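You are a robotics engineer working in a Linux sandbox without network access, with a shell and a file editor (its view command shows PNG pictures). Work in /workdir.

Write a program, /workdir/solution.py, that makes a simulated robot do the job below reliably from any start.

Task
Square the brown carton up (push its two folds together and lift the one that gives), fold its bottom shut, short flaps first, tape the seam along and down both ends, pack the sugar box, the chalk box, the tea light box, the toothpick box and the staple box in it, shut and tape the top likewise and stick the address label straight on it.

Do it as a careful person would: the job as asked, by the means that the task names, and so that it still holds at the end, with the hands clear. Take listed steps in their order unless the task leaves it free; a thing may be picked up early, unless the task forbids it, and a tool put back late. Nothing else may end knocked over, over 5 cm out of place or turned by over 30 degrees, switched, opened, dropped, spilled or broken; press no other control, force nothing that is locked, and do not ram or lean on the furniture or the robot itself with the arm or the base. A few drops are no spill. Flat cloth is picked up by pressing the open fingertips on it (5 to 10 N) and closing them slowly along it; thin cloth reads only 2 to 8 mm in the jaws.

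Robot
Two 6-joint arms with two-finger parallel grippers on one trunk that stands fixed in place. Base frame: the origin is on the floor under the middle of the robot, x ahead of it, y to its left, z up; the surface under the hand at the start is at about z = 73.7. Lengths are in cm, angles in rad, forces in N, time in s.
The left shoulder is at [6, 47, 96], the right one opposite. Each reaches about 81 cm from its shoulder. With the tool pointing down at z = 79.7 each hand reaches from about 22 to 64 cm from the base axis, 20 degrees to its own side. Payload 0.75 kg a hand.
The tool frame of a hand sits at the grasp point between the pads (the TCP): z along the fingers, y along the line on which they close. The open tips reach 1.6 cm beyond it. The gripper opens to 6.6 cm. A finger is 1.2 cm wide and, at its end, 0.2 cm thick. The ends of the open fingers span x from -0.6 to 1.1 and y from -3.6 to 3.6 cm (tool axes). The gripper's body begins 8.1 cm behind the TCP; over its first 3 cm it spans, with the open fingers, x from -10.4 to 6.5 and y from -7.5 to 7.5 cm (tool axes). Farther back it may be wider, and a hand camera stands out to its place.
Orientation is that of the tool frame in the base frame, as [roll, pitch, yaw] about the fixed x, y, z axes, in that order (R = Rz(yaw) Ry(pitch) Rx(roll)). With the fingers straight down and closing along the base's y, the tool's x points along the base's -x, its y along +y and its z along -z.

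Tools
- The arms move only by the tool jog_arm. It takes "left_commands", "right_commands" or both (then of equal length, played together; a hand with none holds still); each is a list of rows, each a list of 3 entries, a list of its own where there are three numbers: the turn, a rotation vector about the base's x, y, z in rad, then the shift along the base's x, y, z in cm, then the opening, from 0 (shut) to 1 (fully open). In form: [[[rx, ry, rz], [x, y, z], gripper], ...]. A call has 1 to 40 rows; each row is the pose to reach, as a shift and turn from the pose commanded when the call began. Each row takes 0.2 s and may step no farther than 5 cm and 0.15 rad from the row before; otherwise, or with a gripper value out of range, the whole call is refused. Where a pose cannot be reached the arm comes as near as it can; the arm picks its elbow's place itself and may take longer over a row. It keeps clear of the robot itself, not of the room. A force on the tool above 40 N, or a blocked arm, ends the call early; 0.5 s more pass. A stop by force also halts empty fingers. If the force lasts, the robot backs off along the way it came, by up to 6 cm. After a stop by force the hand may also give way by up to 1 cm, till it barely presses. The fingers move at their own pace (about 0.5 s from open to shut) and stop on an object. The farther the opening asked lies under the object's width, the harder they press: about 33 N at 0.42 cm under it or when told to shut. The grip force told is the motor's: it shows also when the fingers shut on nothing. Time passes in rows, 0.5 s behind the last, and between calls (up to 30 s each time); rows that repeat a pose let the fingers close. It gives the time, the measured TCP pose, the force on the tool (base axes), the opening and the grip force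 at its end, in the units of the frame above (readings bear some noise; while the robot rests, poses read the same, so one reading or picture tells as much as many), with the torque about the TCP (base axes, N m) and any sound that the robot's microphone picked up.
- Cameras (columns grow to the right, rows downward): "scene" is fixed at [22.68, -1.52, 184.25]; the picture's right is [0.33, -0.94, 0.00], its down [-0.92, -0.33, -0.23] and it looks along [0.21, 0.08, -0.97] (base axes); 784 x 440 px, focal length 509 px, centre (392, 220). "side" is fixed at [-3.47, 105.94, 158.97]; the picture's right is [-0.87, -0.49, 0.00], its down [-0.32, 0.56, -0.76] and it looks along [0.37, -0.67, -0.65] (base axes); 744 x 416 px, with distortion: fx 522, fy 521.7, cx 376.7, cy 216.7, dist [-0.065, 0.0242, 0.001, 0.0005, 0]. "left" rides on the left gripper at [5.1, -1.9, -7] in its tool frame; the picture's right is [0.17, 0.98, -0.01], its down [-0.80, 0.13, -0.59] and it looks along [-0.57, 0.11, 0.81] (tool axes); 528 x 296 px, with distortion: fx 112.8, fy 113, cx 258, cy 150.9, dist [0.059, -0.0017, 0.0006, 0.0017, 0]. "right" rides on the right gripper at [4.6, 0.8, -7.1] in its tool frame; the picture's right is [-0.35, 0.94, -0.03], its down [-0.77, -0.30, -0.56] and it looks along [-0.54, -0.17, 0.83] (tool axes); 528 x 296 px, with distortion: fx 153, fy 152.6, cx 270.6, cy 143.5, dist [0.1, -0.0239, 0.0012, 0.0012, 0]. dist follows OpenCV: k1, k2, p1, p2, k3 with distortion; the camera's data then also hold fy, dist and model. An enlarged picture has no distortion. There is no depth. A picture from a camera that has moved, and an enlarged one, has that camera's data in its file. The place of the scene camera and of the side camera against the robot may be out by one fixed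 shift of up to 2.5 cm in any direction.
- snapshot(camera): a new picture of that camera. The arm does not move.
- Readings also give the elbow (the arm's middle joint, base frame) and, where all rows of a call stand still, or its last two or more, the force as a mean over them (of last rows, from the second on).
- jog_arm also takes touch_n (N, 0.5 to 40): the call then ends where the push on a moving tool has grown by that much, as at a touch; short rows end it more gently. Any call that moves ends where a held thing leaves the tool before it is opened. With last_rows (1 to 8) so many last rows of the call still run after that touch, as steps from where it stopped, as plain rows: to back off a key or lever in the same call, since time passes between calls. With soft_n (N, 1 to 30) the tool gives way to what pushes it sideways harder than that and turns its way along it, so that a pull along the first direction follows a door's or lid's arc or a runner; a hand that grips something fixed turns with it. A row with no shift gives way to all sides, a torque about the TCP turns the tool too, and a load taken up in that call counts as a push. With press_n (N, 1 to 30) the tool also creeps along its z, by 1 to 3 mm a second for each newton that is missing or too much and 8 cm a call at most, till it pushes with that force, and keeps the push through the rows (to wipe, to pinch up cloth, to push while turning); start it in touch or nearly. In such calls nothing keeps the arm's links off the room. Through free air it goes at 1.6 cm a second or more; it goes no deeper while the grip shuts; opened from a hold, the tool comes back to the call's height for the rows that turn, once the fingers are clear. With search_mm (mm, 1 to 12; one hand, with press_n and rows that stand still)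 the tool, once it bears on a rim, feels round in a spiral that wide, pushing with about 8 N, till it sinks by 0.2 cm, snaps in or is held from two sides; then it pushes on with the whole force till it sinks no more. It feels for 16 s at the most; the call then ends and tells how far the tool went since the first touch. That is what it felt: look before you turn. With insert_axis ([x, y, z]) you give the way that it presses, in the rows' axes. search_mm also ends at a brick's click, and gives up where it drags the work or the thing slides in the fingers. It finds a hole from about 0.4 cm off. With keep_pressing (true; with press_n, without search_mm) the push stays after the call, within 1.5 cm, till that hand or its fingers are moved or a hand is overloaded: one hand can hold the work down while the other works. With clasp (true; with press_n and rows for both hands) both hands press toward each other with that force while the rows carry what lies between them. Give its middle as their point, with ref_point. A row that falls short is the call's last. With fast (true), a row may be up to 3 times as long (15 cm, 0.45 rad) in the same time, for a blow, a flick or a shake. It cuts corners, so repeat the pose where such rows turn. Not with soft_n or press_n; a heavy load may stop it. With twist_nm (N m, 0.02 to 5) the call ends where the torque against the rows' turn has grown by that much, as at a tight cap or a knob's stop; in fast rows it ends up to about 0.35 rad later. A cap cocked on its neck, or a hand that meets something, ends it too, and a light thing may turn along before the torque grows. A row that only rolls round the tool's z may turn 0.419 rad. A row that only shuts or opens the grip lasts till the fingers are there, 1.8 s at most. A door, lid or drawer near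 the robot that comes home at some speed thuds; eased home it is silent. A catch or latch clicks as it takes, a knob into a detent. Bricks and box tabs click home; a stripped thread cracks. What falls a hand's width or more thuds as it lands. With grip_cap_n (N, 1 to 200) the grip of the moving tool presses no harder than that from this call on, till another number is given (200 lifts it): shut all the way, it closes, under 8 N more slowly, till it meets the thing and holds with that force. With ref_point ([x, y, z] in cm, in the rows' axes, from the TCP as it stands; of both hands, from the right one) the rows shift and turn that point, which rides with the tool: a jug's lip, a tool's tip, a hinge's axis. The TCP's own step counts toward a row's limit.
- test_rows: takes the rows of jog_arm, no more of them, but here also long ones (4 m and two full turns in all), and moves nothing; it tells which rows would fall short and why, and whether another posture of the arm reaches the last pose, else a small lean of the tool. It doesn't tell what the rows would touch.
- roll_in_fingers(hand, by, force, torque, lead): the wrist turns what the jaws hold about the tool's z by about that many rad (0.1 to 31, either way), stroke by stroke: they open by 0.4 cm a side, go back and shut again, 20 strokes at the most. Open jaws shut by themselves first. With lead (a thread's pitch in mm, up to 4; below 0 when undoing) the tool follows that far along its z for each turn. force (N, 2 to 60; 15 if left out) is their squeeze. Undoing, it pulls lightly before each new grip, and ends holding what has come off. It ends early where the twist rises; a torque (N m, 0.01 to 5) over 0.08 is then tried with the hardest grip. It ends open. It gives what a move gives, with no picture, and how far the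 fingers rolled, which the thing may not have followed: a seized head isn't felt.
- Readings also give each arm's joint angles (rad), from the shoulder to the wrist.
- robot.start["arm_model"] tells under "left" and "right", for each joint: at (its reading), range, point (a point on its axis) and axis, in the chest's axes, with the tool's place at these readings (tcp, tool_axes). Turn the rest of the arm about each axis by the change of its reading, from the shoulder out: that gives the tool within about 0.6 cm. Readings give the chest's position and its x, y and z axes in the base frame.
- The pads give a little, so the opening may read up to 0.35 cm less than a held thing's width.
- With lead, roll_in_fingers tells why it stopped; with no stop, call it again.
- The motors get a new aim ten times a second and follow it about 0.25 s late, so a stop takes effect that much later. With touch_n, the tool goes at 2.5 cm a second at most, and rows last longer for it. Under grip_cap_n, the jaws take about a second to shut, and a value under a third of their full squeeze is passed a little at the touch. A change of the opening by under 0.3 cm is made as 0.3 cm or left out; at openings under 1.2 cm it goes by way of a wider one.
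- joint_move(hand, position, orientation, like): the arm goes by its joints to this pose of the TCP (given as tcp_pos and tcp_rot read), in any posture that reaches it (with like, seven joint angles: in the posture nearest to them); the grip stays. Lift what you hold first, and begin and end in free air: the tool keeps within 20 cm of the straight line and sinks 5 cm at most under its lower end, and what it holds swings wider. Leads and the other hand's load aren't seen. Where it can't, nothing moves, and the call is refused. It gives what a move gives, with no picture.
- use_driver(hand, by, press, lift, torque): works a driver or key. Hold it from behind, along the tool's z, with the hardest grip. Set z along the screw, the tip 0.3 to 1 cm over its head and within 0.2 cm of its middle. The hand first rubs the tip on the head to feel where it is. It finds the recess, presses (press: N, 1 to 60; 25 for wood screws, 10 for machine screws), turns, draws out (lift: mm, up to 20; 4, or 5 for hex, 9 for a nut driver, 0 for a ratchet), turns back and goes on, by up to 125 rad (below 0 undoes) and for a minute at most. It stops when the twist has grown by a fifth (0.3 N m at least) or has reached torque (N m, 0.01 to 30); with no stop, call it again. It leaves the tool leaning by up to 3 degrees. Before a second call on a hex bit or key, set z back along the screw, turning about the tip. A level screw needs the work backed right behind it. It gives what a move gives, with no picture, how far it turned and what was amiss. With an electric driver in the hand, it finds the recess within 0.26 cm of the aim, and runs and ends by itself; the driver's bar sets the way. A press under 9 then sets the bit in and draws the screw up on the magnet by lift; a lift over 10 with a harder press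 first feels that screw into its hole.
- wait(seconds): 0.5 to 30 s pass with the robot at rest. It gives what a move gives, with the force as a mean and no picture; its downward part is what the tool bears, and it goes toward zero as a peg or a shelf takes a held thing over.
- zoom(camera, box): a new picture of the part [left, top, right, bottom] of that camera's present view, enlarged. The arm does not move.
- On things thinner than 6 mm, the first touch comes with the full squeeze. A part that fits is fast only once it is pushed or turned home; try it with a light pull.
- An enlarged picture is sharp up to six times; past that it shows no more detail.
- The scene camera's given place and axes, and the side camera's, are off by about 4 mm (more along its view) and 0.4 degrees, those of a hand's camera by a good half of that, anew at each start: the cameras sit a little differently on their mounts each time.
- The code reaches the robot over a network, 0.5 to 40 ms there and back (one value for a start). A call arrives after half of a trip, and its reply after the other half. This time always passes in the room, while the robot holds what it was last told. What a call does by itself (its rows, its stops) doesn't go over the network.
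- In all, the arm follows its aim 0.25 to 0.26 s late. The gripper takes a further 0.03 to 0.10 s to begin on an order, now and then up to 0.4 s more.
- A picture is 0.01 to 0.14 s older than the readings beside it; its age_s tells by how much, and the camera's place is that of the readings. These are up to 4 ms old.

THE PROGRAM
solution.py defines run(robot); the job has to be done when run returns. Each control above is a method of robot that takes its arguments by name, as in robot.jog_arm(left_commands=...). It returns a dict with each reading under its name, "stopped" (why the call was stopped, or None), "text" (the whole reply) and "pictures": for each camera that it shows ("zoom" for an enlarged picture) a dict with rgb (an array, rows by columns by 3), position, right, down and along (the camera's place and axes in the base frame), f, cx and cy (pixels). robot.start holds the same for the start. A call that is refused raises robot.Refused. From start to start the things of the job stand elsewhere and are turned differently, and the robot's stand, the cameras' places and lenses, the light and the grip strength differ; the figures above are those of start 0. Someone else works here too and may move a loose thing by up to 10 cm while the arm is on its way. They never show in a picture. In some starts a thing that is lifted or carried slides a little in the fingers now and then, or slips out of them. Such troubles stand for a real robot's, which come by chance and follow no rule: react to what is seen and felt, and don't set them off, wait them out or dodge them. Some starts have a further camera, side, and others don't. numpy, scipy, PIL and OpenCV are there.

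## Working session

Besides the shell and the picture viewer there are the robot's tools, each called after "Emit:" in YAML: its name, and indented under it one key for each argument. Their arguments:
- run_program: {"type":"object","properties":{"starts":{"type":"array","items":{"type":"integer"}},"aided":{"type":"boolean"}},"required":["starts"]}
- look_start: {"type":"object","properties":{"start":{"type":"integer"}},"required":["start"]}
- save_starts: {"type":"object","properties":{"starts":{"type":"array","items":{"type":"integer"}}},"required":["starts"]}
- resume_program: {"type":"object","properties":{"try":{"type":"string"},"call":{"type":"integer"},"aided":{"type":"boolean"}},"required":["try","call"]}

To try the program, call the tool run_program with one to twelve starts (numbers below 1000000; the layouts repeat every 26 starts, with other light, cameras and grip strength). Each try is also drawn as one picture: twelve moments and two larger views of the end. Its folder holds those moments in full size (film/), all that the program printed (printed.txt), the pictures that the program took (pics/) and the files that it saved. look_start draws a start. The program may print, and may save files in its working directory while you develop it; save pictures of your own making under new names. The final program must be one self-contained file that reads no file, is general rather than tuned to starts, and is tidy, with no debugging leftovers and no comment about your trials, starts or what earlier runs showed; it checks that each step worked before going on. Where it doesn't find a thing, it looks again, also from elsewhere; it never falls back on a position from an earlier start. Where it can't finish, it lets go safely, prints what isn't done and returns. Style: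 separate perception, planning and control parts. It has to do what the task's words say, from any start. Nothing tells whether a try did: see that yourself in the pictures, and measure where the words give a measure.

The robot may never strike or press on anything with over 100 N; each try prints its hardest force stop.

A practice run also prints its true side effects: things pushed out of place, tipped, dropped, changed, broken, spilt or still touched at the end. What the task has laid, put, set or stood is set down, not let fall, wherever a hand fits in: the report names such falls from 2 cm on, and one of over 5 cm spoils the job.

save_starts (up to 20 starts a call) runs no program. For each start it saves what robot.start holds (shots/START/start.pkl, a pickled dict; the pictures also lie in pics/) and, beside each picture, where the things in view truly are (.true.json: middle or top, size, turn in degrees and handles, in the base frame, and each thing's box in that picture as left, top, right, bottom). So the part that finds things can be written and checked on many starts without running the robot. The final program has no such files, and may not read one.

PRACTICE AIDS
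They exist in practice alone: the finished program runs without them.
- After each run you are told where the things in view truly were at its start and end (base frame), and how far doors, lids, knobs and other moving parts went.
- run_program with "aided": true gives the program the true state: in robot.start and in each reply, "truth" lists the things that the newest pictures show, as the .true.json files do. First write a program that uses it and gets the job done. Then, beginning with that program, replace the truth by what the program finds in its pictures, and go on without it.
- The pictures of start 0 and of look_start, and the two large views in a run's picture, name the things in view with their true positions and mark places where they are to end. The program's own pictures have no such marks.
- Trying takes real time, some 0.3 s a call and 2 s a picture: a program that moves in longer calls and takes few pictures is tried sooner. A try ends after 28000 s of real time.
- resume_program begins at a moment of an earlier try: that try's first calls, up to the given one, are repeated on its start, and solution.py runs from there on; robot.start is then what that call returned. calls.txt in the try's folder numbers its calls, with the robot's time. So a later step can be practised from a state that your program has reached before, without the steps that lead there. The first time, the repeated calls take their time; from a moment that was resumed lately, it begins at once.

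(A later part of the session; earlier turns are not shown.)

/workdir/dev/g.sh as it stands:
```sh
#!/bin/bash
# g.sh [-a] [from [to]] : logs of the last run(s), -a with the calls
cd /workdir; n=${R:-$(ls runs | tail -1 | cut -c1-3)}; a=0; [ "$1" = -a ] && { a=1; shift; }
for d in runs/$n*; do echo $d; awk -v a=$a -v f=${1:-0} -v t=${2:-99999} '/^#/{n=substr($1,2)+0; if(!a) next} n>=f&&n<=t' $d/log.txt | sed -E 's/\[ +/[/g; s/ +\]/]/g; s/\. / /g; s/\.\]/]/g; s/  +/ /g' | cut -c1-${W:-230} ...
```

```bash
cd /workdir && wc -l src/*.py && cat dev/b.sh && cat dev/s.sh && cat exp/m2.py && cat exp/spy.py
```

```text
   144 src/00_head.py
    32 src/05_arm.py
    90 src/15_things.py
   369 src/20_sight.py
   353 src/30_plan.py
    34 src/31_plan_pack.py
   124 src/32_plan_tape.py
    37 src/33_plan_label.py
   184 src/40_arms.py
   412 src/50_job.py
   228 src/52_job_tape.py
    61 src/54_job_pack.py
    46 src/56_job_label.py
    77 src/58_job_run.py
  2191 total
#!/bin/bash
# b.sh mainfile : build dev solution from src + spy
cd /workdir; cat src/*.py exp/spy.py "$@" > solution.py; python3 -m py_compile solution.py
#!/bin/bash
# s.sh : compact log
W=${W:-175} /workdir/dev/g.sh "$@" | sed 's/heard: //' | tr '\n' ';' | sed -E 's/\|( (bb|fb|lb|rb)(90|89|91)| lw8[5-9]| lw9[0-4])*/|/g; s/; ![0-9]+ rip//g; s/; ![0-9]+ snap/S/g; s/CK //g; s/<run_path>.//g; s/[(]\x27([a-z_<>]+)\x27, [0-9]+[)],?/\1/g; s/ t=[0-9]+//g; s/;runs/\nruns/g'; echo
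def steps(j,start=0):
    for n,f in list(STEPS.items())[start:]: f(j); ck(f.__name__)
    t=SPY.truth.get('address label'); keep(j.look_over_table(),'end')
    if t: log('label',apply(inv(j.carton),t['centre']),wrap(t['yaw']-SPY.truth['brown carton']['yaw'],90),t['foot_top_z'])
def main(robot): steps(begin(robot))

import pickle, os, glob, traceback, sys, time
from PIL import Image
np.set_printoptions(precision=1, suppress=True, linewidth=160)
LOG=open('log.txt','a'); FAKE=os.getcwd()=='/tmp/dry'
def log(*a): print(*(('%.1f'%x if isinstance(x,float) else x) for x in a),file=LOG,flush=True)
class Spy:
    def __init__(s,robot):
        s.r,s.start,s.Refused,s.n,s.truth,s.k=robot,robot.start,robot.Refused,0,{},0; s.note(robot.start); s.job=None
    def note(s,r):
        s.fresh={t['name']:t for t in r.get('truth',[])}; last=s.__dict__.setdefault('last',{}); A=s.job.arms if s.__dict__.get('job') else None
        for n in (*BOXES,'red tape gun','brown carton','label feeder'):
            if n in s.fresh and A and 'left_tcp_pos' in r:
                p=np.array(s.fresh[n]['centre']); d=min(np.linalg.norm(p-r[h+'_tcp_pos']) for h in HANDS); far=d>(5 if n in BOXES else 20)
                rel=apply(inv(pose(r['left_tcp_pos'],Rotation.from_euler('xyz',r['left_tcp_rot']).as_matrix())),p); held=n in BOXES and d<4 and r['left_finger_force']>5 and r['left_opening']>2
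                if n in last:
                    q,f,rl,hl=last[n]
                    if far and f and np.linalg.norm(p-q)>1.5 and (n not in BOXES or n in s.job.work.boxes) and not any(x.name=='set_box_aside' and 'blend' in (x.line or '') for x in traceback.extract_stack()): log('MOVED#%d'%s.n,n,q,p)
                    if held and hl and np.linalg.norm(rel-rl)>.5: log('SLID#%d'%s.n,n,rel-rl)
                last[n]=(p,far,rel,held)
        s.truth.update(s.fresh)
    def __getattr__(s,name):
        def call(**k):
            r=getattr(s.r,name)(**k); s.n+=1; s.note(r)
            if name in('jog_arm','joint_move','wait') and s.job:
                A=s.job.arms; A.reading=r; o=['#%d'%s.n]
                for h in HANDS:
                    if h+'_commands' in k: o+=[h[0],A.tip(h),'e',A.tip(h)-apply(A.aim[h],TIP),'F',np.round(r[h+'_force']).astype(int),'o',r[h+'_opening']]
                log(*o,*(['R',s.job.roller()] if s.__dict__.get('gunlog') and 'right_commands' in k else []),s.state())
                ex=[l for l in r['text'].split('\n') if not l.startswith(('clock','left_','right_','chest','left joints','right joints','stops so far','stopped in'))]
                if ex or r['stopped']: log('  !%d'%s.n,(r['stopped'] or '')[:90],*ex,*([np.round(A.joints(h)-A.zero[h],2).tolist() for h in HANDS] if 'out of' in r['text'] else []))
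            return r
        return call
    def state(s):
        c=s.fresh.get('brown carton')
        a={''.join(w[0] for w in n.split()[2:4]):t['now'] for n,t in s.fresh.items() if 'now' in t}
        t=s.fresh.get('address label')
        if t and c and t['centre'][2]>c['centre'][2]+4 and np.linalg.norm(np.subtract(t['centre'],c['centre']))<20: return '| L%s %d t%d C%s %d'%(np.array(t['centre']),t['yaw'],t['tilt'],np.array(c['centre']),c['yaw']+90)
        return '| '+' '.join('%s%.0f'%kv for kv in sorted(a.items()) if abs(kv[1])>1.5 and kv[0] not in('bw','rw'))+(' C%s %d %d'%(np.array(c['centre']),c['yaw'],c['tilt']) if c else '')
def keep(v,name,solids=()):
    SPY.k+=1; im=np.ascontiguousarray((255*(v.rgb/255)**.75).astype('u1'))
    for s in solids: cv2.polylines(im,[cv2.convexHull(np.round(v.project(s)*16).astype(np.int32))],True,(0,255,0),1,cv2.LINE_AA,4)
    Image.fromarray(im).save('v%04d_%s.png'%(SPY.n,name))
_View=View.__init__
def _v(s,picture,correction=pose(),grey=None):
    _View(s,picture,correction,grey)
    if SPY.job is not None:
        SPY.view=s; pickle.dump((picture,correction.copy(),grey,dict(SPY.truth),dict(SPY.fresh),{k:v for k,v in SPY.job.arms.reading.items() if k!='pictures'},SPY.job.arms.solids(),both(SPY.job.arms.pose)),open('p%04d.pkl'%SPY.n,'wb'))
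View.__init__=_v
_fc=fit_carton
def fit_carton(view,guess,shape,spread=()):
    r=_fc(view,guess,shape,spread); keep(view,'carton',moved(r[0],shape(*r[1])) if r else moved(guess,shape(*[0]*len(spread))))
    if r:
        c=SPY.fresh.get('brown carton'); D=inv(guess)@r[0]; e=''
        if c and SPY.job.carton is not None: E=inv(r[0])@place(*c['centre'],c['yaw']+90); e='err %.1f %.1f %.0f'%(E[0,3]-7.7*np.sign(E[0,3]),E[1,3],wrap(heading(E[:3,0]),180))
        if apart(guess,r[0])>1.5 or c and SPY.job.carton is not None and abs(r[0][2,3]-SPY.job.work.table)>3 and np.hypot(abs(E[0,3])-7.7,E[1,3])>.8: log('  fit#%d'%SPY.n,D[:2,3],'%.0f'%heading(D[:3,0]),np.round(r[1]).astype(int),e,SPY.state().split(' C')[0])
    else: log('  fit#%d None'%SPY.n,SPY.state())
    return r
def side(name,p,size=45):
    if 'side' not in SPY.cams: return
    C=SPY.cams['side']; d=np.asarray(p)-C['position']; z=d@C['along']; u,v=C['cx']+C['f']*d@C['right']/z,C['cy']+C['f']*d@C['down']/z; h=C['f']*size/z/2
    im=SPY.zoom(camera='side',box=[int(max(0,u-h)),int(max(0,v-h)),int(min(744,u+h)),int(min(416,v+h))])['pictures']['zoom']['rgb']; m=(im.shape[1]-520)//2
    Image.fromarray((255*(im[:,m:m+520]/255)**.7).astype('u1')).save('v%04d_%s.png'%(SPY.n,name))
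def ck(name):
    j=SPY.job; strip=lambda o:{k:v for k,v in o.__dict__.items() if k not in('robot','arms','sight','r','job','start','Refused','view','overview','work')}
    a=strip(j.arms); a['reading']={k:v for k,v in a['reading'].items() if k!='pictures'}
    pickle.dump((strip(j),a,strip(j.sight),strip(SPY),j.work.__dict__),open('ck_%d.pkl'%SPY.n,'wb')); log('CK',name,SPY.n,'t=%d'%j.arms.reading['clock'])
def begin(robot,at=None):
    global SPY
    SPY=Spy(robot)
    if at is None:
        SPY.cams={k:{a:b for a,b in v.items() if a!='rgb'} for k,v in robot.start['pictures'].items()}; SPY.t0=dict(SPY.truth); SPY.job=Job(SPY); return SPY.job
    j,a,s=Job.__new__(Job),Arms.__new__(Arms),Sight.__new__(Sight)
    j.work=Workplace()
    for o,d in zip((j,a,s,SPY,j.work),pickle.load(open(glob.glob('/workdir/runs/%s*/ck_%d.pkl'%at)[0],'rb'))): o.__dict__.update(d)
    j.robot=a.robot=s.robot=SPY; s.arms=a; j.overview=None; j.arms,j.sight,SPY.job=a,s,j; return j
def run(robot):
    try: main(robot)
    except Exception: log('FAIL',[(f.name,f.lineno) for f in traceback.extract_tb(sys.exc_info()[2])][2:9],traceback.format_exc().strip().split("\n")[-1])
def handpic(h,name,box=None):
    im=SPY.zoom(camera=h,box=box or SPY.job.sight.frames[h])['pictures']['zoom']['rgb']; Image.fromarray((255*(im/255)**.7).astype('u1')).save('v%04d_%s.png'%(SPY.n,name))
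def true_gun():
    t=SPY.fresh.get('red tape gun'); j=SPY.job
    if t is None or 'handles' not in t: return None
    R0=(j.arms.pose('right')@inv(j.gun_hold))[:3,:3]
    def res(x):
        R=Rotation.from_rotvec(x[:3]).as_matrix()@R0; p=x[3:]; h=np.hypot(R[0,0],R[1,0])
        return np.r_[p-t['handles'][0],p+R@[9.35,1.75,0]-t['centre'],wrap(heading(R[:,0])-t['yaw'])*0.1*h*(h>0.4),0.1*(np.degrees(np.arccos(R[2,2]))-t['tilt']),0.7*(np.abs(R[2])@[30.7,12.5,5.8]-np.diff(t['foot_top_z'])),x[:3]*0.05]
    x=optimize.least_squares(res,np.r_[0,0,0,t['handles'][0]]).x
    return pose(x[3:],Rotation.from_rotvec(x[:3]).as_matrix()@R0)
def holdtext(H): return '%s rel%.0f tw%.0f ca%.0f'%(H[:3,3],np.degrees(np.arctan2(-H[2,2],H[0,2])),np.degrees(H[0,1]),np.degrees(H[2,1]))
def gunlog():
    G=true_gun(); j=SPY.job; c=SPY.fresh.get('brown carton')
    if G is None: return 'no gun'
    K=j.carton
    if c: K=min((place(*c['centre'],c['yaw']+90)@pose(7.7*X)@place(0,0,0,a) for a in(0,180)),key=lambda T:abs(wrap(heading(T[:3,0])-45))) if j.foot>7 else K
    Q=inv(K)@G
    return 'G%s R%s ln%.0f'%(holdtext(inv(G)@j.arms.pose('right')),apply(Q,ROLLER),np.degrees(np.arctan2(-Q[1,0],-Q[2,0])))
_fh=fit_held_gun
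def fit_held_gun(view,tool,hold):
    r=_fh(view,tool,hold); keep(view,'gun',moved(tool@inv(hold if r is None else r),[GUN_HANDLE,GUN_ROLL,GUN_ROLLER])); G=true_gun()
    if r is None or G is not None and (np.linalg.norm(apply(G,ROLLER)-apply(tool@inv(r),ROLLER))>1.1 or apart(r,TAPING_HOLD)>1.3): log('  held#%d'%SPY.n,None if r is None else holdtext(r).split(' tw')[0],gunlog().split(' R')[0])
    return r
def lab(name,size=30):
    j=SPY.job; side(name,j.arms.tip('right'),size); t=SPY.fresh.get('address label')
    if t is None: j.sight.look(j.work.carton); t=SPY.fresh.get('address label')
    if t: log(name,'#%d'%SPY.n,'tool',apply(inv(j.arms.pose('right')),t['centre']),'C',apply(inv(j.carton),t['centre']),'yaw %.0f tilt %d'%(wrap(t['yaw']-heading(j.carton[:3,0])),t['tilt']),t['foot_top_z'],t['size'],'o',j.arms.opening('right'))
    else: log(name,'unseen')

_pf=Job.push_folds
def _pf2(s,st,steps):
    w=_pf(s,st,steps)
    if steps[-1][0]<50: log('w',w)
    return w
Job.push_folds=_pf2

def print(*a,file=None,**k):
    import builtins
    builtins.print(*a,file=LOG,flush=True)
_st,_ro=Job.stick,Job.roll
def _ro2(s,*a,**k):
    r=_ro(s,*a,**k); SPY.__dict__.setdefault('rips',[]).append(('-r' if k.get('speed')!=2.5 else '_R')[r]); return r
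def _st2(s,*a):
    SPY.rips=[]
    try: _st(s,*a)
    finally: log(''.join(SPY.rips))
Job.stick,Job.roll=_st2,_ro2

_sc=Job.see_carton
def _sc2(s,f):
    r=_sc(s,f); who=traceback.extract_stack()[-2].name
    if who.startswith('fold'): log(np.round(r).astype(int),' '.join(x for x in SPY.state().split(' C')[0].split()[1:] if x[1]=='bt'[s.foot<7]))
    return r
Job.see_carton=_sc2
```

```bash
cd /workdir && cat src/00_head.py src/15_things.py src/40_arms.py src/58_job_run.py
```

```text
from contextlib import suppress
from functools import lru_cache
from itertools import cycle, product

import cv2
import numpy as np
from scipy import ndimage, optimize
from scipy.spatial.transform import Rotation

X, Y, Z = np.eye(3)
HANDS = ("left", "right")
SIDE = {"left": 1, "right": -1}


class Halt(Exception):
    """A step has failed."""


def both(each):
    return {hand: each(hand) for hand in HANDS}


def unit(v):
    v = np.asarray(v, float)
    return v / np.linalg.norm(v, axis=-1, keepdims=True)


def rot(axis, degrees):
    return Rotation.from_rotvec(unit(axis) * np.radians(degrees)).as_matrix()


def rotvec(R):
    return Rotation.from_matrix(R[:3, :3]).as_rotvec()


def pose(p=(0, 0, 0), R=np.eye(3)):
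    T = np.eye(4)
    T[:3, :3], T[:3, 3] = R, p
    return T


def nudged(x, y, z, *degrees):
    return pose([x, y, z], Rotation.from_rotvec(np.radians(degrees)).as_matrix())


def inv(T):
    return pose(-T[:3, :3].T @ T[:3, 3], T[:3, :3].T)


def apply(T, points):
    return np.asarray(points, float) @ T[:3, :3].T + T[:3, 3]


def blend(A, B, s):
    turn = Rotation.from_rotvec(s * rotvec(B[:3, :3] @ A[:3, :3].T)).as_matrix()
    return pose(A[:3, 3] + s * (B[:3, 3] - A[:3, 3]), turn @ A[:3, :3])


def travel_time(A, B, speed, turn):
    return max(np.linalg.norm(B[:3, 3] - A[:3, 3]) / speed, np.degrees(np.linalg.norm(rotvec(B[:3, :3] @ A[:3, :3].T))) / turn)


def apart(A, B):
    return np.linalg.norm(A[:3, 3] - B[:3, 3])


def tool_axes(fingers, bracket):
    """Tool orientation from the way the fingers point and the side on which the camera bracket stands out."""
    z = unit(fingers)
    x = -unit(np.asarray(bracket, float) - z * np.dot(z, bracket))
    return np.column_stack([x, np.cross(z, x), z])


SHOULDER = {"left": np.array([6.0, 47.0, 96.0]), "right": np.array([6.0, -47.0, 96.0])}
MIRROR = {"left": np.array([-1, 1, 1, -1, 1, -1]), "right": np.ones(6)}
UPPER_ARM, FOREARM, HAND_LENGTH = np.array([5.955, 0.0, 30.0]), 30.0, 19.97
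JOINT_LOW = np.array([-3.054, -1.815, 0.035, -3.054, -1.832, -3.054])
JOINT_HIGH = np.array([3.054, 1.221, 3.106, 3.054, 2.199, 3.054])
FLANGE = np.array([[0.0, 0, 1], [0, 1, 0], [-1, 0, 0]])


def rx(a):
    return np.array([[1, 0, 0], [0, np.cos(a), -np.sin(a)], [0, np.sin(a), np.cos(a)]])


def ry(a):
    return np.array([[np.cos(a), 0, np.sin(a)], [0, 1, 0], [-np.sin(a), 0, np.cos(a)]])


def rz(a):
    return np.array([[np.cos(a), -np.sin(a), 0], [np.sin(a), np.cos(a), 0], [0, 0, 1]])


def forward(hand, q):
    """Tool pose, elbow and wrist for six joint angles (signs as on the right arm)."""
    elbow = SHOULDER[hand] + rz(q[0]) @ ry(q[1]) @ UPPER_ARM
    R = rz(q[0]) @ ry(q[1] + q[2] - np.pi / 2)
    wrist = elbow + R[:, 0] * FOREARM
    R = R @ rx(q[3]) @ ry(q[4]) @ rx(q[5])
    return pose(wrist + R[:, 0] * HAND_LENGTH, R @ FLANGE), elbow, wrist


def inverse(hand, T, near=None):
    """Elbow-up joint angles for a tool pose, nearest to a posture; None where it is too far."""
    d = T[:3, 3] - T[:3, 2] * HAND_LENGTH - SHOULDER[hand]
    span, upper = np.linalg.norm(d), np.linalg.norm(UPPER_ARM)
    if not 5 < span < upper + FOREARM:
        return None
    rise = np.arctan2(d[2], np.hypot(d[0], d[1]))
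    at_shoulder = np.arccos((upper ** 2 + span ** 2 - FOREARM ** 2) / (2 * upper * span))
    at_wrist = np.arccos((FOREARM ** 2 + span ** 2 - upper ** 2) / (2 * FOREARM * span))
    q0, q1 = np.arctan2(d[1], d[0]), np.arctan2(UPPER_ARM[2], UPPER_ARM[0]) - rise - at_shoulder
    pitch = at_wrist - rise
    W = (rz(q0) @ ry(pitch)).T @ T[:3, :3] @ FLANGE.T
    q3, q4, q5 = np.arctan2(W[1, 0], -W[2, 0]), np.arccos(np.clip(W[0, 0], -1, 1)), np.arctan2(W[0, 1], W[0, 2])
    q = np.array([q0, q1, pitch - q1 + np.pi / 2, q3, q4, q5])
    if near is None:
        return q
    both = np.array([q, q * [1, 1, 1, 1, -1, 1] + [0, 0, 0, np.pi, 0, np.pi]])
    both = near + (both - near + np.pi) % (2 * np.pi) - np.pi
    return both[np.argmin(np.abs(both - near).sum(axis=1))]


def joint_margins(hand, poses, q):
    """The least room, in rad, that each joint keeps from its limits and from a straight elbow or wrist along a path."""
    least = np.full(6, np.inf)
    for T in poses:
        options = postures(hand, T)
        if not options:
            return -np.full(6, np.inf)
        q = q + (options[int(q[4] < 0)] - q + np.pi) % (2 * np.pi) - np.pi
        bends = [np.inf, np.inf, q[2] - 0.35, np.inf, min(abs(q[4]) - 0.1, 3 * abs(q[4]) - 0.45), np.inf]
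        least = np.min([least, q - JOINT_LOW, JOINT_HIGH - q, bends], axis=0)
    return least


def postures(hand, T):
    """The joint angles that give a tool pose, with the wrist bent either way."""
    q = inverse(hand, T)
    return [] if q is None else [q, (q * [1, 1, 1, 1, -1, 1] + [0, 0, 0, np.pi, 0, np.pi] + np.pi) % (2 * np.pi) - np.pi]


def best_margin(hand, poses):
    return max((joint_margins(hand, poses, q).min() for q in postures(hand, poses[0])), default=-np.inf)


def cos(degrees):
    return np.cos(np.radians(degrees))


def sin(degrees):
    return np.sin(np.radians(degrees))


def place(x, y, z, yaw):
    return pose([x, y, z], rz(np.radians(yaw)))


def heading(direction):
    return np.degrees(np.arctan2(direction[1], direction[0]))


def wrap(degrees, period=360):
    return (degrees + period / 2) % period - period / 2


def block(x, y, z):
    """Corners of a block; a single number stands for a span from minus to plus that number."""
    x, y, z = (span if np.ndim(span) else (-span, span) for span in (x, y, z))
    return np.array([[a, b, c] for a in x for b in y for c in z], float)


def moved(T, solids):
    return [apply(T, solid) for solid in solids]


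def drum(centre, radius, z):
    return np.array([[centre[0] + radius * cos(a), centre[1] + radius * sin(a), c] for a in range(0, 360, 15) for c in z])


# Boxes have their frame in their middle, x along their length.
BOXES = {"sugar box": ((10.5, 5.0, 3.6), "orange"), "tea light box": ((8.2, 4.2, 3.4), "red"),
         "toothpick box": ((7.0, 4.8, 3.4), "yellow"), "chalk box": ((8.8, 5.2, 2.2), "green"),
         "staple box": ((6.6, 4.0, 2.6), "blue")}

# The tape gun has its frame in the handle's middle, x toward the roller and z away from the side plate.
GUN_HEIGHT, GUN_MIDDLE, ROLLER, ROLLER_RADIUS = 2.9, pose([9.35, 1.75, 0]), np.array([23.55, -3.35, 0.0]), 1.15
GUN_HANDLE, GUN_ROLL = block((-6, 6.9), 1.05, 1.6), drum((13.0, 2.5), 5.5, (-2.4, 2.4))
GUN_HUB, GUN_ROLLER = drum((13.0, 2.5), 3.75, (2.4,)), drum(ROLLER, ROLLER_RADIUS, (-2.6, 2.6))
GUN_PLATE = np.array([[x, y, -2.75] for x, y in ((6, -1.2), (6, 1.2), (13, 5.5), (24, -2.3), (24, -4.4))])
GUN_BLOCKS = [block((-6, 6), 1.1, 1.6), block((6, 8), 1.3, 2.9), block((18, 24.7), (-4.5, 1), 2.9),
              *(apply(place(13.0, 2.5, 0, yaw), block(5.4, 2.2, 2.9)) for yaw in range(0, 180, 45))]

# The label's frame is in its middle, x from its free end into the feeder.
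LABEL, LABEL_HEIGHT, FEEDER = block(5.7, 3.8, 0.0), 7.55, block((-2.6, 7.7), 6.3, (-7.5, -0.1))

# The carton's frame is in its middle, y along the seam and z toward the flaps that are being worked on.
HALF_WIDTH, HALF_LENGTH, LONG_HINGE, SHORT_HINGE, FLAP, BOARD = 7.5, 10.5, 5.05, 4.65, 7.6, 0.4
LID = LONG_HINGE + BOARD / 2
OPEN, FOLDED, SHUT = (0, -8, 0, -8), (50, 85, 50, 85), (90, 90, 90, 90)  # angles of the four flaps
FLAT_CARTON = block(12.7, 17.8, (0.0, 1.3))
FLAT_LAYERS = [block(12.7, (-3, 17.8), (0, 0.4)), block(12.3, (-17.8, -3), (0.25, 0.65)),
               block(12.3, (3, 17.8), (0.6, 1.0)), block(12.7, (-17.8, 3), (0.9, 1.3))]

# The gripper's rail, body, bracket, camera and wrist in the tool frame, and the platform that the arms stand on.
HAND_BODY = [block(1.8, 7.5, (-10, -7.6)), block(3.2, 4, (-10, -7.6)), block((-10.6, 1.5), 2.5, (-14, -10)),
             block((3.9, 6.8), 2.7, (-9, -6.7)), block(3, 3, (-23, -14))]
PLATFORM = block((-20, 17.5), 62, (60, 83.6))


def hand_solids(gap):
    finger = block(1, (0, 1), (-7.6, 1.6)) * np.tile([[3.3, 3.0, 1], [0.85, 0.25, 1]], (4, 1)) + [0.25, gap / 2, 0]
    return [finger, finger * [1, -1, 1], *HAND_BODY]


def arm_solids(hand, q, gap):
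    T, elbow, wrist = forward(hand, q)
    links = [apply(pose(elbow, tool_axes(end - elbow, rz(q[0]) @ Y)), block(3.5, 3, (-3, 32))) for end in (SHOULDER[hand], wrist)]
    return moved(T, hand_solids(gap)) + links


def box_corners(name):
    return block(*np.array(BOXES[name][0]) / 2)


def carton_panels(upper=(0, 0, 0, 0), lower=True, shear=0.0):
    """Walls and flaps of the opened carton. upper: how far the flaps at +x, +y, -x and -y are folded in, in degrees."""
    panels = []
    for side, angle in enumerate(upper):
        out, half, hinge = (HALF_LENGTH, HALF_WIDTH, SHORT_HINGE) if side % 2 else (HALF_WIDTH, HALF_LENGTH, LONG_HINGE)
        wall = block((out, out + BOARD), half + BOARD / 2, (-hinge - FLAP * lower, hinge))
        flap = apply(pose([out, 0, hinge], ry(-np.radians(angle))), block((0, BOARD), half - 0.3, (0, FLAP)))
        panels += [panel @ rz(side * np.pi / 2).T @ [[cos(shear), sin(shear), 0], [0, 1, 0], [0, 0, 1]] for panel in (wall, flap)]
    return panels


class FellShort(Halt):
    """An arm could not take a commanded pose."""


class Arms:
    """Moves the hands to absolute poses, allowing for the errors, sag, friction and softness of the joints."""

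    def __init__(self, robot):
        self.robot, self.reading = robot, robot.start
        self.aim, self.sent, self.drag, self.push = {}, {}, {}, {}
        self.base, self.zero, self.mount = both(lambda _: pose()), both(lambda _: np.zeros(6)), both(lambda _: pose())
        self.trim, self.gap = both(lambda _: np.zeros(6)), both(lambda _: FULL_OPENING)
        self.burden, self.contact = both(lambda _: (0.0, TIP)), both(lambda _: TIP)
        for hand in HANDS:
            self.restart(hand)

    def restart(self, hand):
        """Commands the pose that the hand has, so that rows count from a known pose again."""
        self.sent[hand] = T = raised(self.as_read(hand), 0.5)
        try:
            self.call("joint_move", hand=hand, position=T[:3, 3].tolist(), like=list(self.reading[hand + "_joint angles"]),
                      orientation=Rotation.from_matrix(T[:3, :3]).as_euler("xyz").tolist())
        except Halt:
            self.sent[hand] = self.as_read(hand)
        self.aim[hand] = self.pose(hand)
        self.drag[hand], self.trim[hand], self.push[hand] = np.zeros(6), np.zeros(6), np.zeros(3)

    def call(self, control, **arguments):
        try:
            self.reading = getattr(self.robot, control)(**arguments)
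        except self.robot.Refused as refusal:
            raise Halt(f"the robot refused a move ({refusal})") from refusal
        if self.reading["stopped"]:
            raise Halt(self.reading["stopped"].split(";")[0])
        if "out of reach" in self.reading["text"]:
            raise FellShort("an arm fell short of its pose")

    def as_read(self, hand):
        return pose(self.reading[hand + "_tcp_pos"], Rotation.from_euler("xyz", self.reading[hand + "_tcp_rot"]).as_matrix())

    def joints(self, hand):
        return np.delete(self.reading[hand + "_joint angles"], 2) * MIRROR[hand] + self.zero[hand]

    def pose(self, hand):
        return self.base[hand] @ forward(hand, self.joints(hand))[0]

    def solve(self, hand, T, near):
        """The joint angles for a pose, or for the nearest one if it is a little too far."""
        own = inv(self.base[hand]) @ T
        span = apply(own, -HAND_LENGTH * Z) - SHOULDER[hand]
        q = inverse(hand, pose(-np.clip(np.linalg.norm(span) - 60.2, 0, 2) * unit(span)) @ own, near)
        if q is None:
            raise Halt(f"the {hand} hand cannot reach {T[:3, 3].round()}")
        return q

    def tip(self, hand):
        return apply(self.pose(hand), TIP)

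    def opening(self, hand):
        return self.reading[hand + "_opening"]

    def force(self, hand):
        return np.array(self.reading[hand + "_force"])

    def overshoot(self, hand):
        """How far the hand's point of contact is from where it is aimed."""
        return apply(self.pose(hand), self.contact[hand]) - apply(self.aim[hand], self.contact[hand])

    def strongest_push(self, hand, direction):
        """The force at which the soft first joint gives so far that the robot would take the arm to be blocked."""
        lever = np.cross(Z, self.tip(hand) - SHOULDER[hand])
        return 660 * JOINT_STIFFNESS[0] / (np.linalg.norm(lever) * abs(lever @ direction) + 1)

    def heard(self):
        return "".join(line for line in self.reading["text"].splitlines() if line.startswith("heard"))

    def camera_correction(self, hand):
        return self.pose(hand) @ self.mount[hand] @ inv(self.as_read(hand))

    def solids(self):
        return [apply(self.base[hand], solid) for hand in HANDS for solid in arm_solids(hand, self.joints(hand), self.opening(hand))]

    def commands(self, hand, path, pushes):
        """The poses to command so that the hand follows a path and pushes with the given forces."""
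        poses, before = [], self.solve(hand, self.aim[hand], self.joints(hand))
        for T, push in zip(path, pushes):
            q = self.solve(hand, T, before)
            own, extra = joint_torques(hand, q, push, self.contact[hand], self.burden[hand])
            band = JOINT_DRAG + JOINT_DRAG_UNDER_LOAD * np.abs(own + extra)
            self.drag[hand] = np.clip(self.drag[hand] + 2 * (q - before), -band, band)
            sent = q - self.zero[hand] + JOINT_SAG * own + extra / JOINT_STIFFNESS + self.drag[hand] + self.trim[hand]
            sent[4] = np.copysign(max(abs(sent[4]), 0.025), sent[4])  # a wrist that is quite straight has no definite roll
            poses.append(off_platform(forward(hand, sent)[0], round(max(self.gap[hand], self.opening(hand))), self.contact[hand]))
            before = q
        return poses

    def follow(self, **routes):
        """Moves each of the arms through a list of postures."""
        rows = max(map(len, routes.values()))
        for hand in routes:
            self.trim[hand] = np.zeros(6)
        self.play({hand: ([self.base[hand] @ forward(hand, route[min(row, len(route) - 1)])[0] for row in range(rows)],
                          [0 * Z] * rows) for hand, route in routes.items()}, {})

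    def move(self, left=None, right=None, gap=None, push=None, speed=15.0, turn=32.0, hold=0, **options):
        """Moves the hands together through a pose or a list of poses each.

        gap gives new finger openings in cm, push the forces that the fingertips build up on the way, both by hand.
        """
        gap, push = gap or {}, push or {}
        goals = {hand: [T] if isinstance(T, np.ndarray) else list(T) for hand, T in zip(HANDS, (left, right)) if T is not None}
        legs = max(map(len, goals.values()), default=1)
        for hand in (*gap, *push):
            goals.setdefault(hand, [self.aim[hand]] * legs)
        self.gap.update(gap)
        ramp = max([np.linalg.norm(push[hand] - self.push[hand]) / 3 for hand in push], default=0) / legs
        paths = {hand: [self.aim[hand]] for hand in goals}
        for leg in range(legs):
            ends = {hand: (paths[hand][-1], goals[hand][leg]) for hand in goals}
            rows = int(np.ceil(max(1, ramp, *(travel_time(A, B, speed, turn) / 0.2 - 1e-6 for A, B in ends.values()))))
            for hand, (A, B) in ends.items():
                paths[hand] += [blend(A, B, (row + 1) / rows) for row in range(rows)]
        plans = {}
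        for hand, path in paths.items():
            pushes = list(np.linspace(self.push[hand], push.get(hand, self.push[hand]), len(path)))
            plans[hand] = (path[1:] + path[-1:] * hold, pushes[1:] + pushes[-1:] * hold)
        self.play(plans, options)

    def play(self, plans, options):
        """Sends each hand's path and pushes in as few calls as may be."""
        rows = [{hand: self.sent[hand] for hand in plans}]
        for poses in zip(*(self.commands(hand, *plan) for hand, plan in plans.items())):
            ends = {hand: (rows[-1][hand], T) for hand, T in zip(plans, poses)}
            parts = int(max(travel_time(A, B, 4.8, 8.3) for A, B in ends.values())) + 1
            rows += [{hand: blend(A, B, (part + 1) / parts) for hand, (A, B) in ends.items()} for part in range(parts)]
        for hand, (path, pushes) in plans.items():
            self.aim[hand], self.sent[hand], self.push[hand] = path[-1], rows[-1][hand], pushes[-1]
        try:
            for done in range(0, len(rows) - 1, 40):
                origin, *batch = rows[done:done + 41]
                self.call("jog_arm", **options, **{
                    hand + "_commands": [[rotvec(row[hand] @ inv(origin[hand])).tolist(), (row[hand] - origin[hand])[:3, 3].tolist(),
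                                          float(np.clip(self.gap[hand] / FULL_OPENING, 0, 1))] for row in batch] for hand in plans})
        except Halt:
            for hand in plans:
                self.restart(hand)
            raise

    def go(self, hand, goal=None, gap=None, push=None, **options):
        """move for one hand."""
        self.move(**{hand: self.aim[hand] if goal is None else goal}, gap=None if gap is None else {hand: gap},
                  push=None if push is None else {hand: np.asarray(push, float)}, **options)

    def shift(self, hand, by, **options):
        self.go(hand, pose(by) @ self.aim[hand], **options)

    def bear(self, hand, force, deepest=2.5):
        """Lowers a hand till it bears on something with a force. False if it finds nothing so near."""
        while deepest > 0 and self.force(hand)[2] < force - 1:
            step = np.clip(0.05 * (force - self.force(hand)[2]), 0.15, 0.35)
            self.shift(hand, -step * Z)
            deepest -= step
        return deepest > 0

    def draw_in(self, hand):
        """Bends the elbow of an arm that is stretched too far to lift its burden."""
        route = [self.joints(hand)]
        while shoulder_torque(hand, route[-1], self.burden[hand]) > LIFTING_TORQUE:
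            route.append(route[-1] + [0, 0, 0.03, 0, 0, 0])
        if route[1:]:
            self.follow(**{hand: route})

    def settle(self, *hands, within=0.2, tries=3):
        """Corrects the commands of hands in free air till they read what is aimed at."""
        for _ in range(tries):
            off = [hand for hand in hands if np.linalg.norm(self.tip(hand) - apply(self.aim[hand], TIP)) > within]
            if not off:
                return
            for hand in off:
                q = self.joints(hand)
                self.trim[hand] = self.trim[hand] + 0.8 * (self.solve(hand, self.aim[hand], q) - q)
            self.move(**{hand: self.aim[hand] for hand in off})

    def square_up(self):
        def attempt():
            self.open_carton(next(heights))
            self.overbend()

        heights = cycle((0.78, 0.92, 0.65))
        self.persist(attempt, self.survey, 6)

    def stand_up(self):
        self.persist(self.upend, lambda: self.see_tube(self.tube, self.foot > LID + 1))
        self.persist(self.turn_to_bench, lambda: self.see_carton(OPEN))

    def fold_flaps(self, splay):
        def attempt():
            self.fold_short_flaps(splay)
            self.fold_long_flaps(splay)

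        self.persist(attempt, lambda: check(max(self.see_carton((0, 50, -splay, 50))[::2]) < 25, "a long flap is in the short flaps' way"))

    def shut_bottom(self):
        self.stand_up()
        self.fold_flaps(0)

    def tape_bottom(self):
        self.persist(self.tape_seam)
        self.put_gun(bench_room(self.work.table))

    def fill(self):
        self.persist(self.lay_down, lambda: self.see_carton(SHUT))
        self.stand_up()
        self.persist(self.splay_near_flap, lambda: self.see_carton((0, 0, -SPLAY / 2, 0)))
        self.centre_carton((0, 0, -SPLAY, 0))
        self.pack()

    def shut_top(self):
        self.see_carton((0, 0, -SPLAY, 0))
        self.fold_flaps(SPLAY)

    def tape_top(self):
        self.persist(self.tape_seam)
        goal = place(*LABEL_BENCH[:2], self.carton[2, 3], LABEL_BENCH[2])
        self.put_gun(label_room(self.work, self.carton, goal))
        self.see_carton(SHUT)
        self.persist(lambda: self.slide_carton(goal, SHUT), lambda: self.see_carton(SHUT))

    def return_gun(self):
        """Lays the gun back where it was at the start, unless it lies there."""
        for _ in range(3):
            self.look_over_table()
            self.work.gun = self.seek("tape gun", lambda view: find_gun(view, self.work.table))
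            if travel_time(self.work.gun @ GUN_MIDDLE, self.gun_home @ GUN_MIDDLE, 3, 12) < 1:
                return
            self.lift_gun()
            self.lay_gun(gun_spot(self.work, self.gun_home))
        raise Halt("the tape gun is not back in its place")


STEPS = {"find the things": Job.calibrate, "square the carton up": Job.square_up, "fold the bottom shut": Job.shut_bottom,
         "tape the bottom": Job.tape_bottom, "pack the boxes": Job.fill, "fold the top shut": Job.shut_top,
         "tape the top": Job.tape_top, "stick the label on": Job.stick_label, "put the tape gun back": Job.return_gun}


def run(robot):
    job, undone = Job(robot), list(STEPS)
    try:
        while undone:
            STEPS[undone[0]](job)
            undone.pop(0)
        print("The carton is packed, taped and labelled.")
    except Halt as failure:
        job.let_go()
        if job.gun_home is not None:
            with suppress(Halt):
                job.return_gun()
                undone.pop()
        print(f"Stopped: {failure}. Not done: {', '.join(undone) or 'nothing'}.")
```

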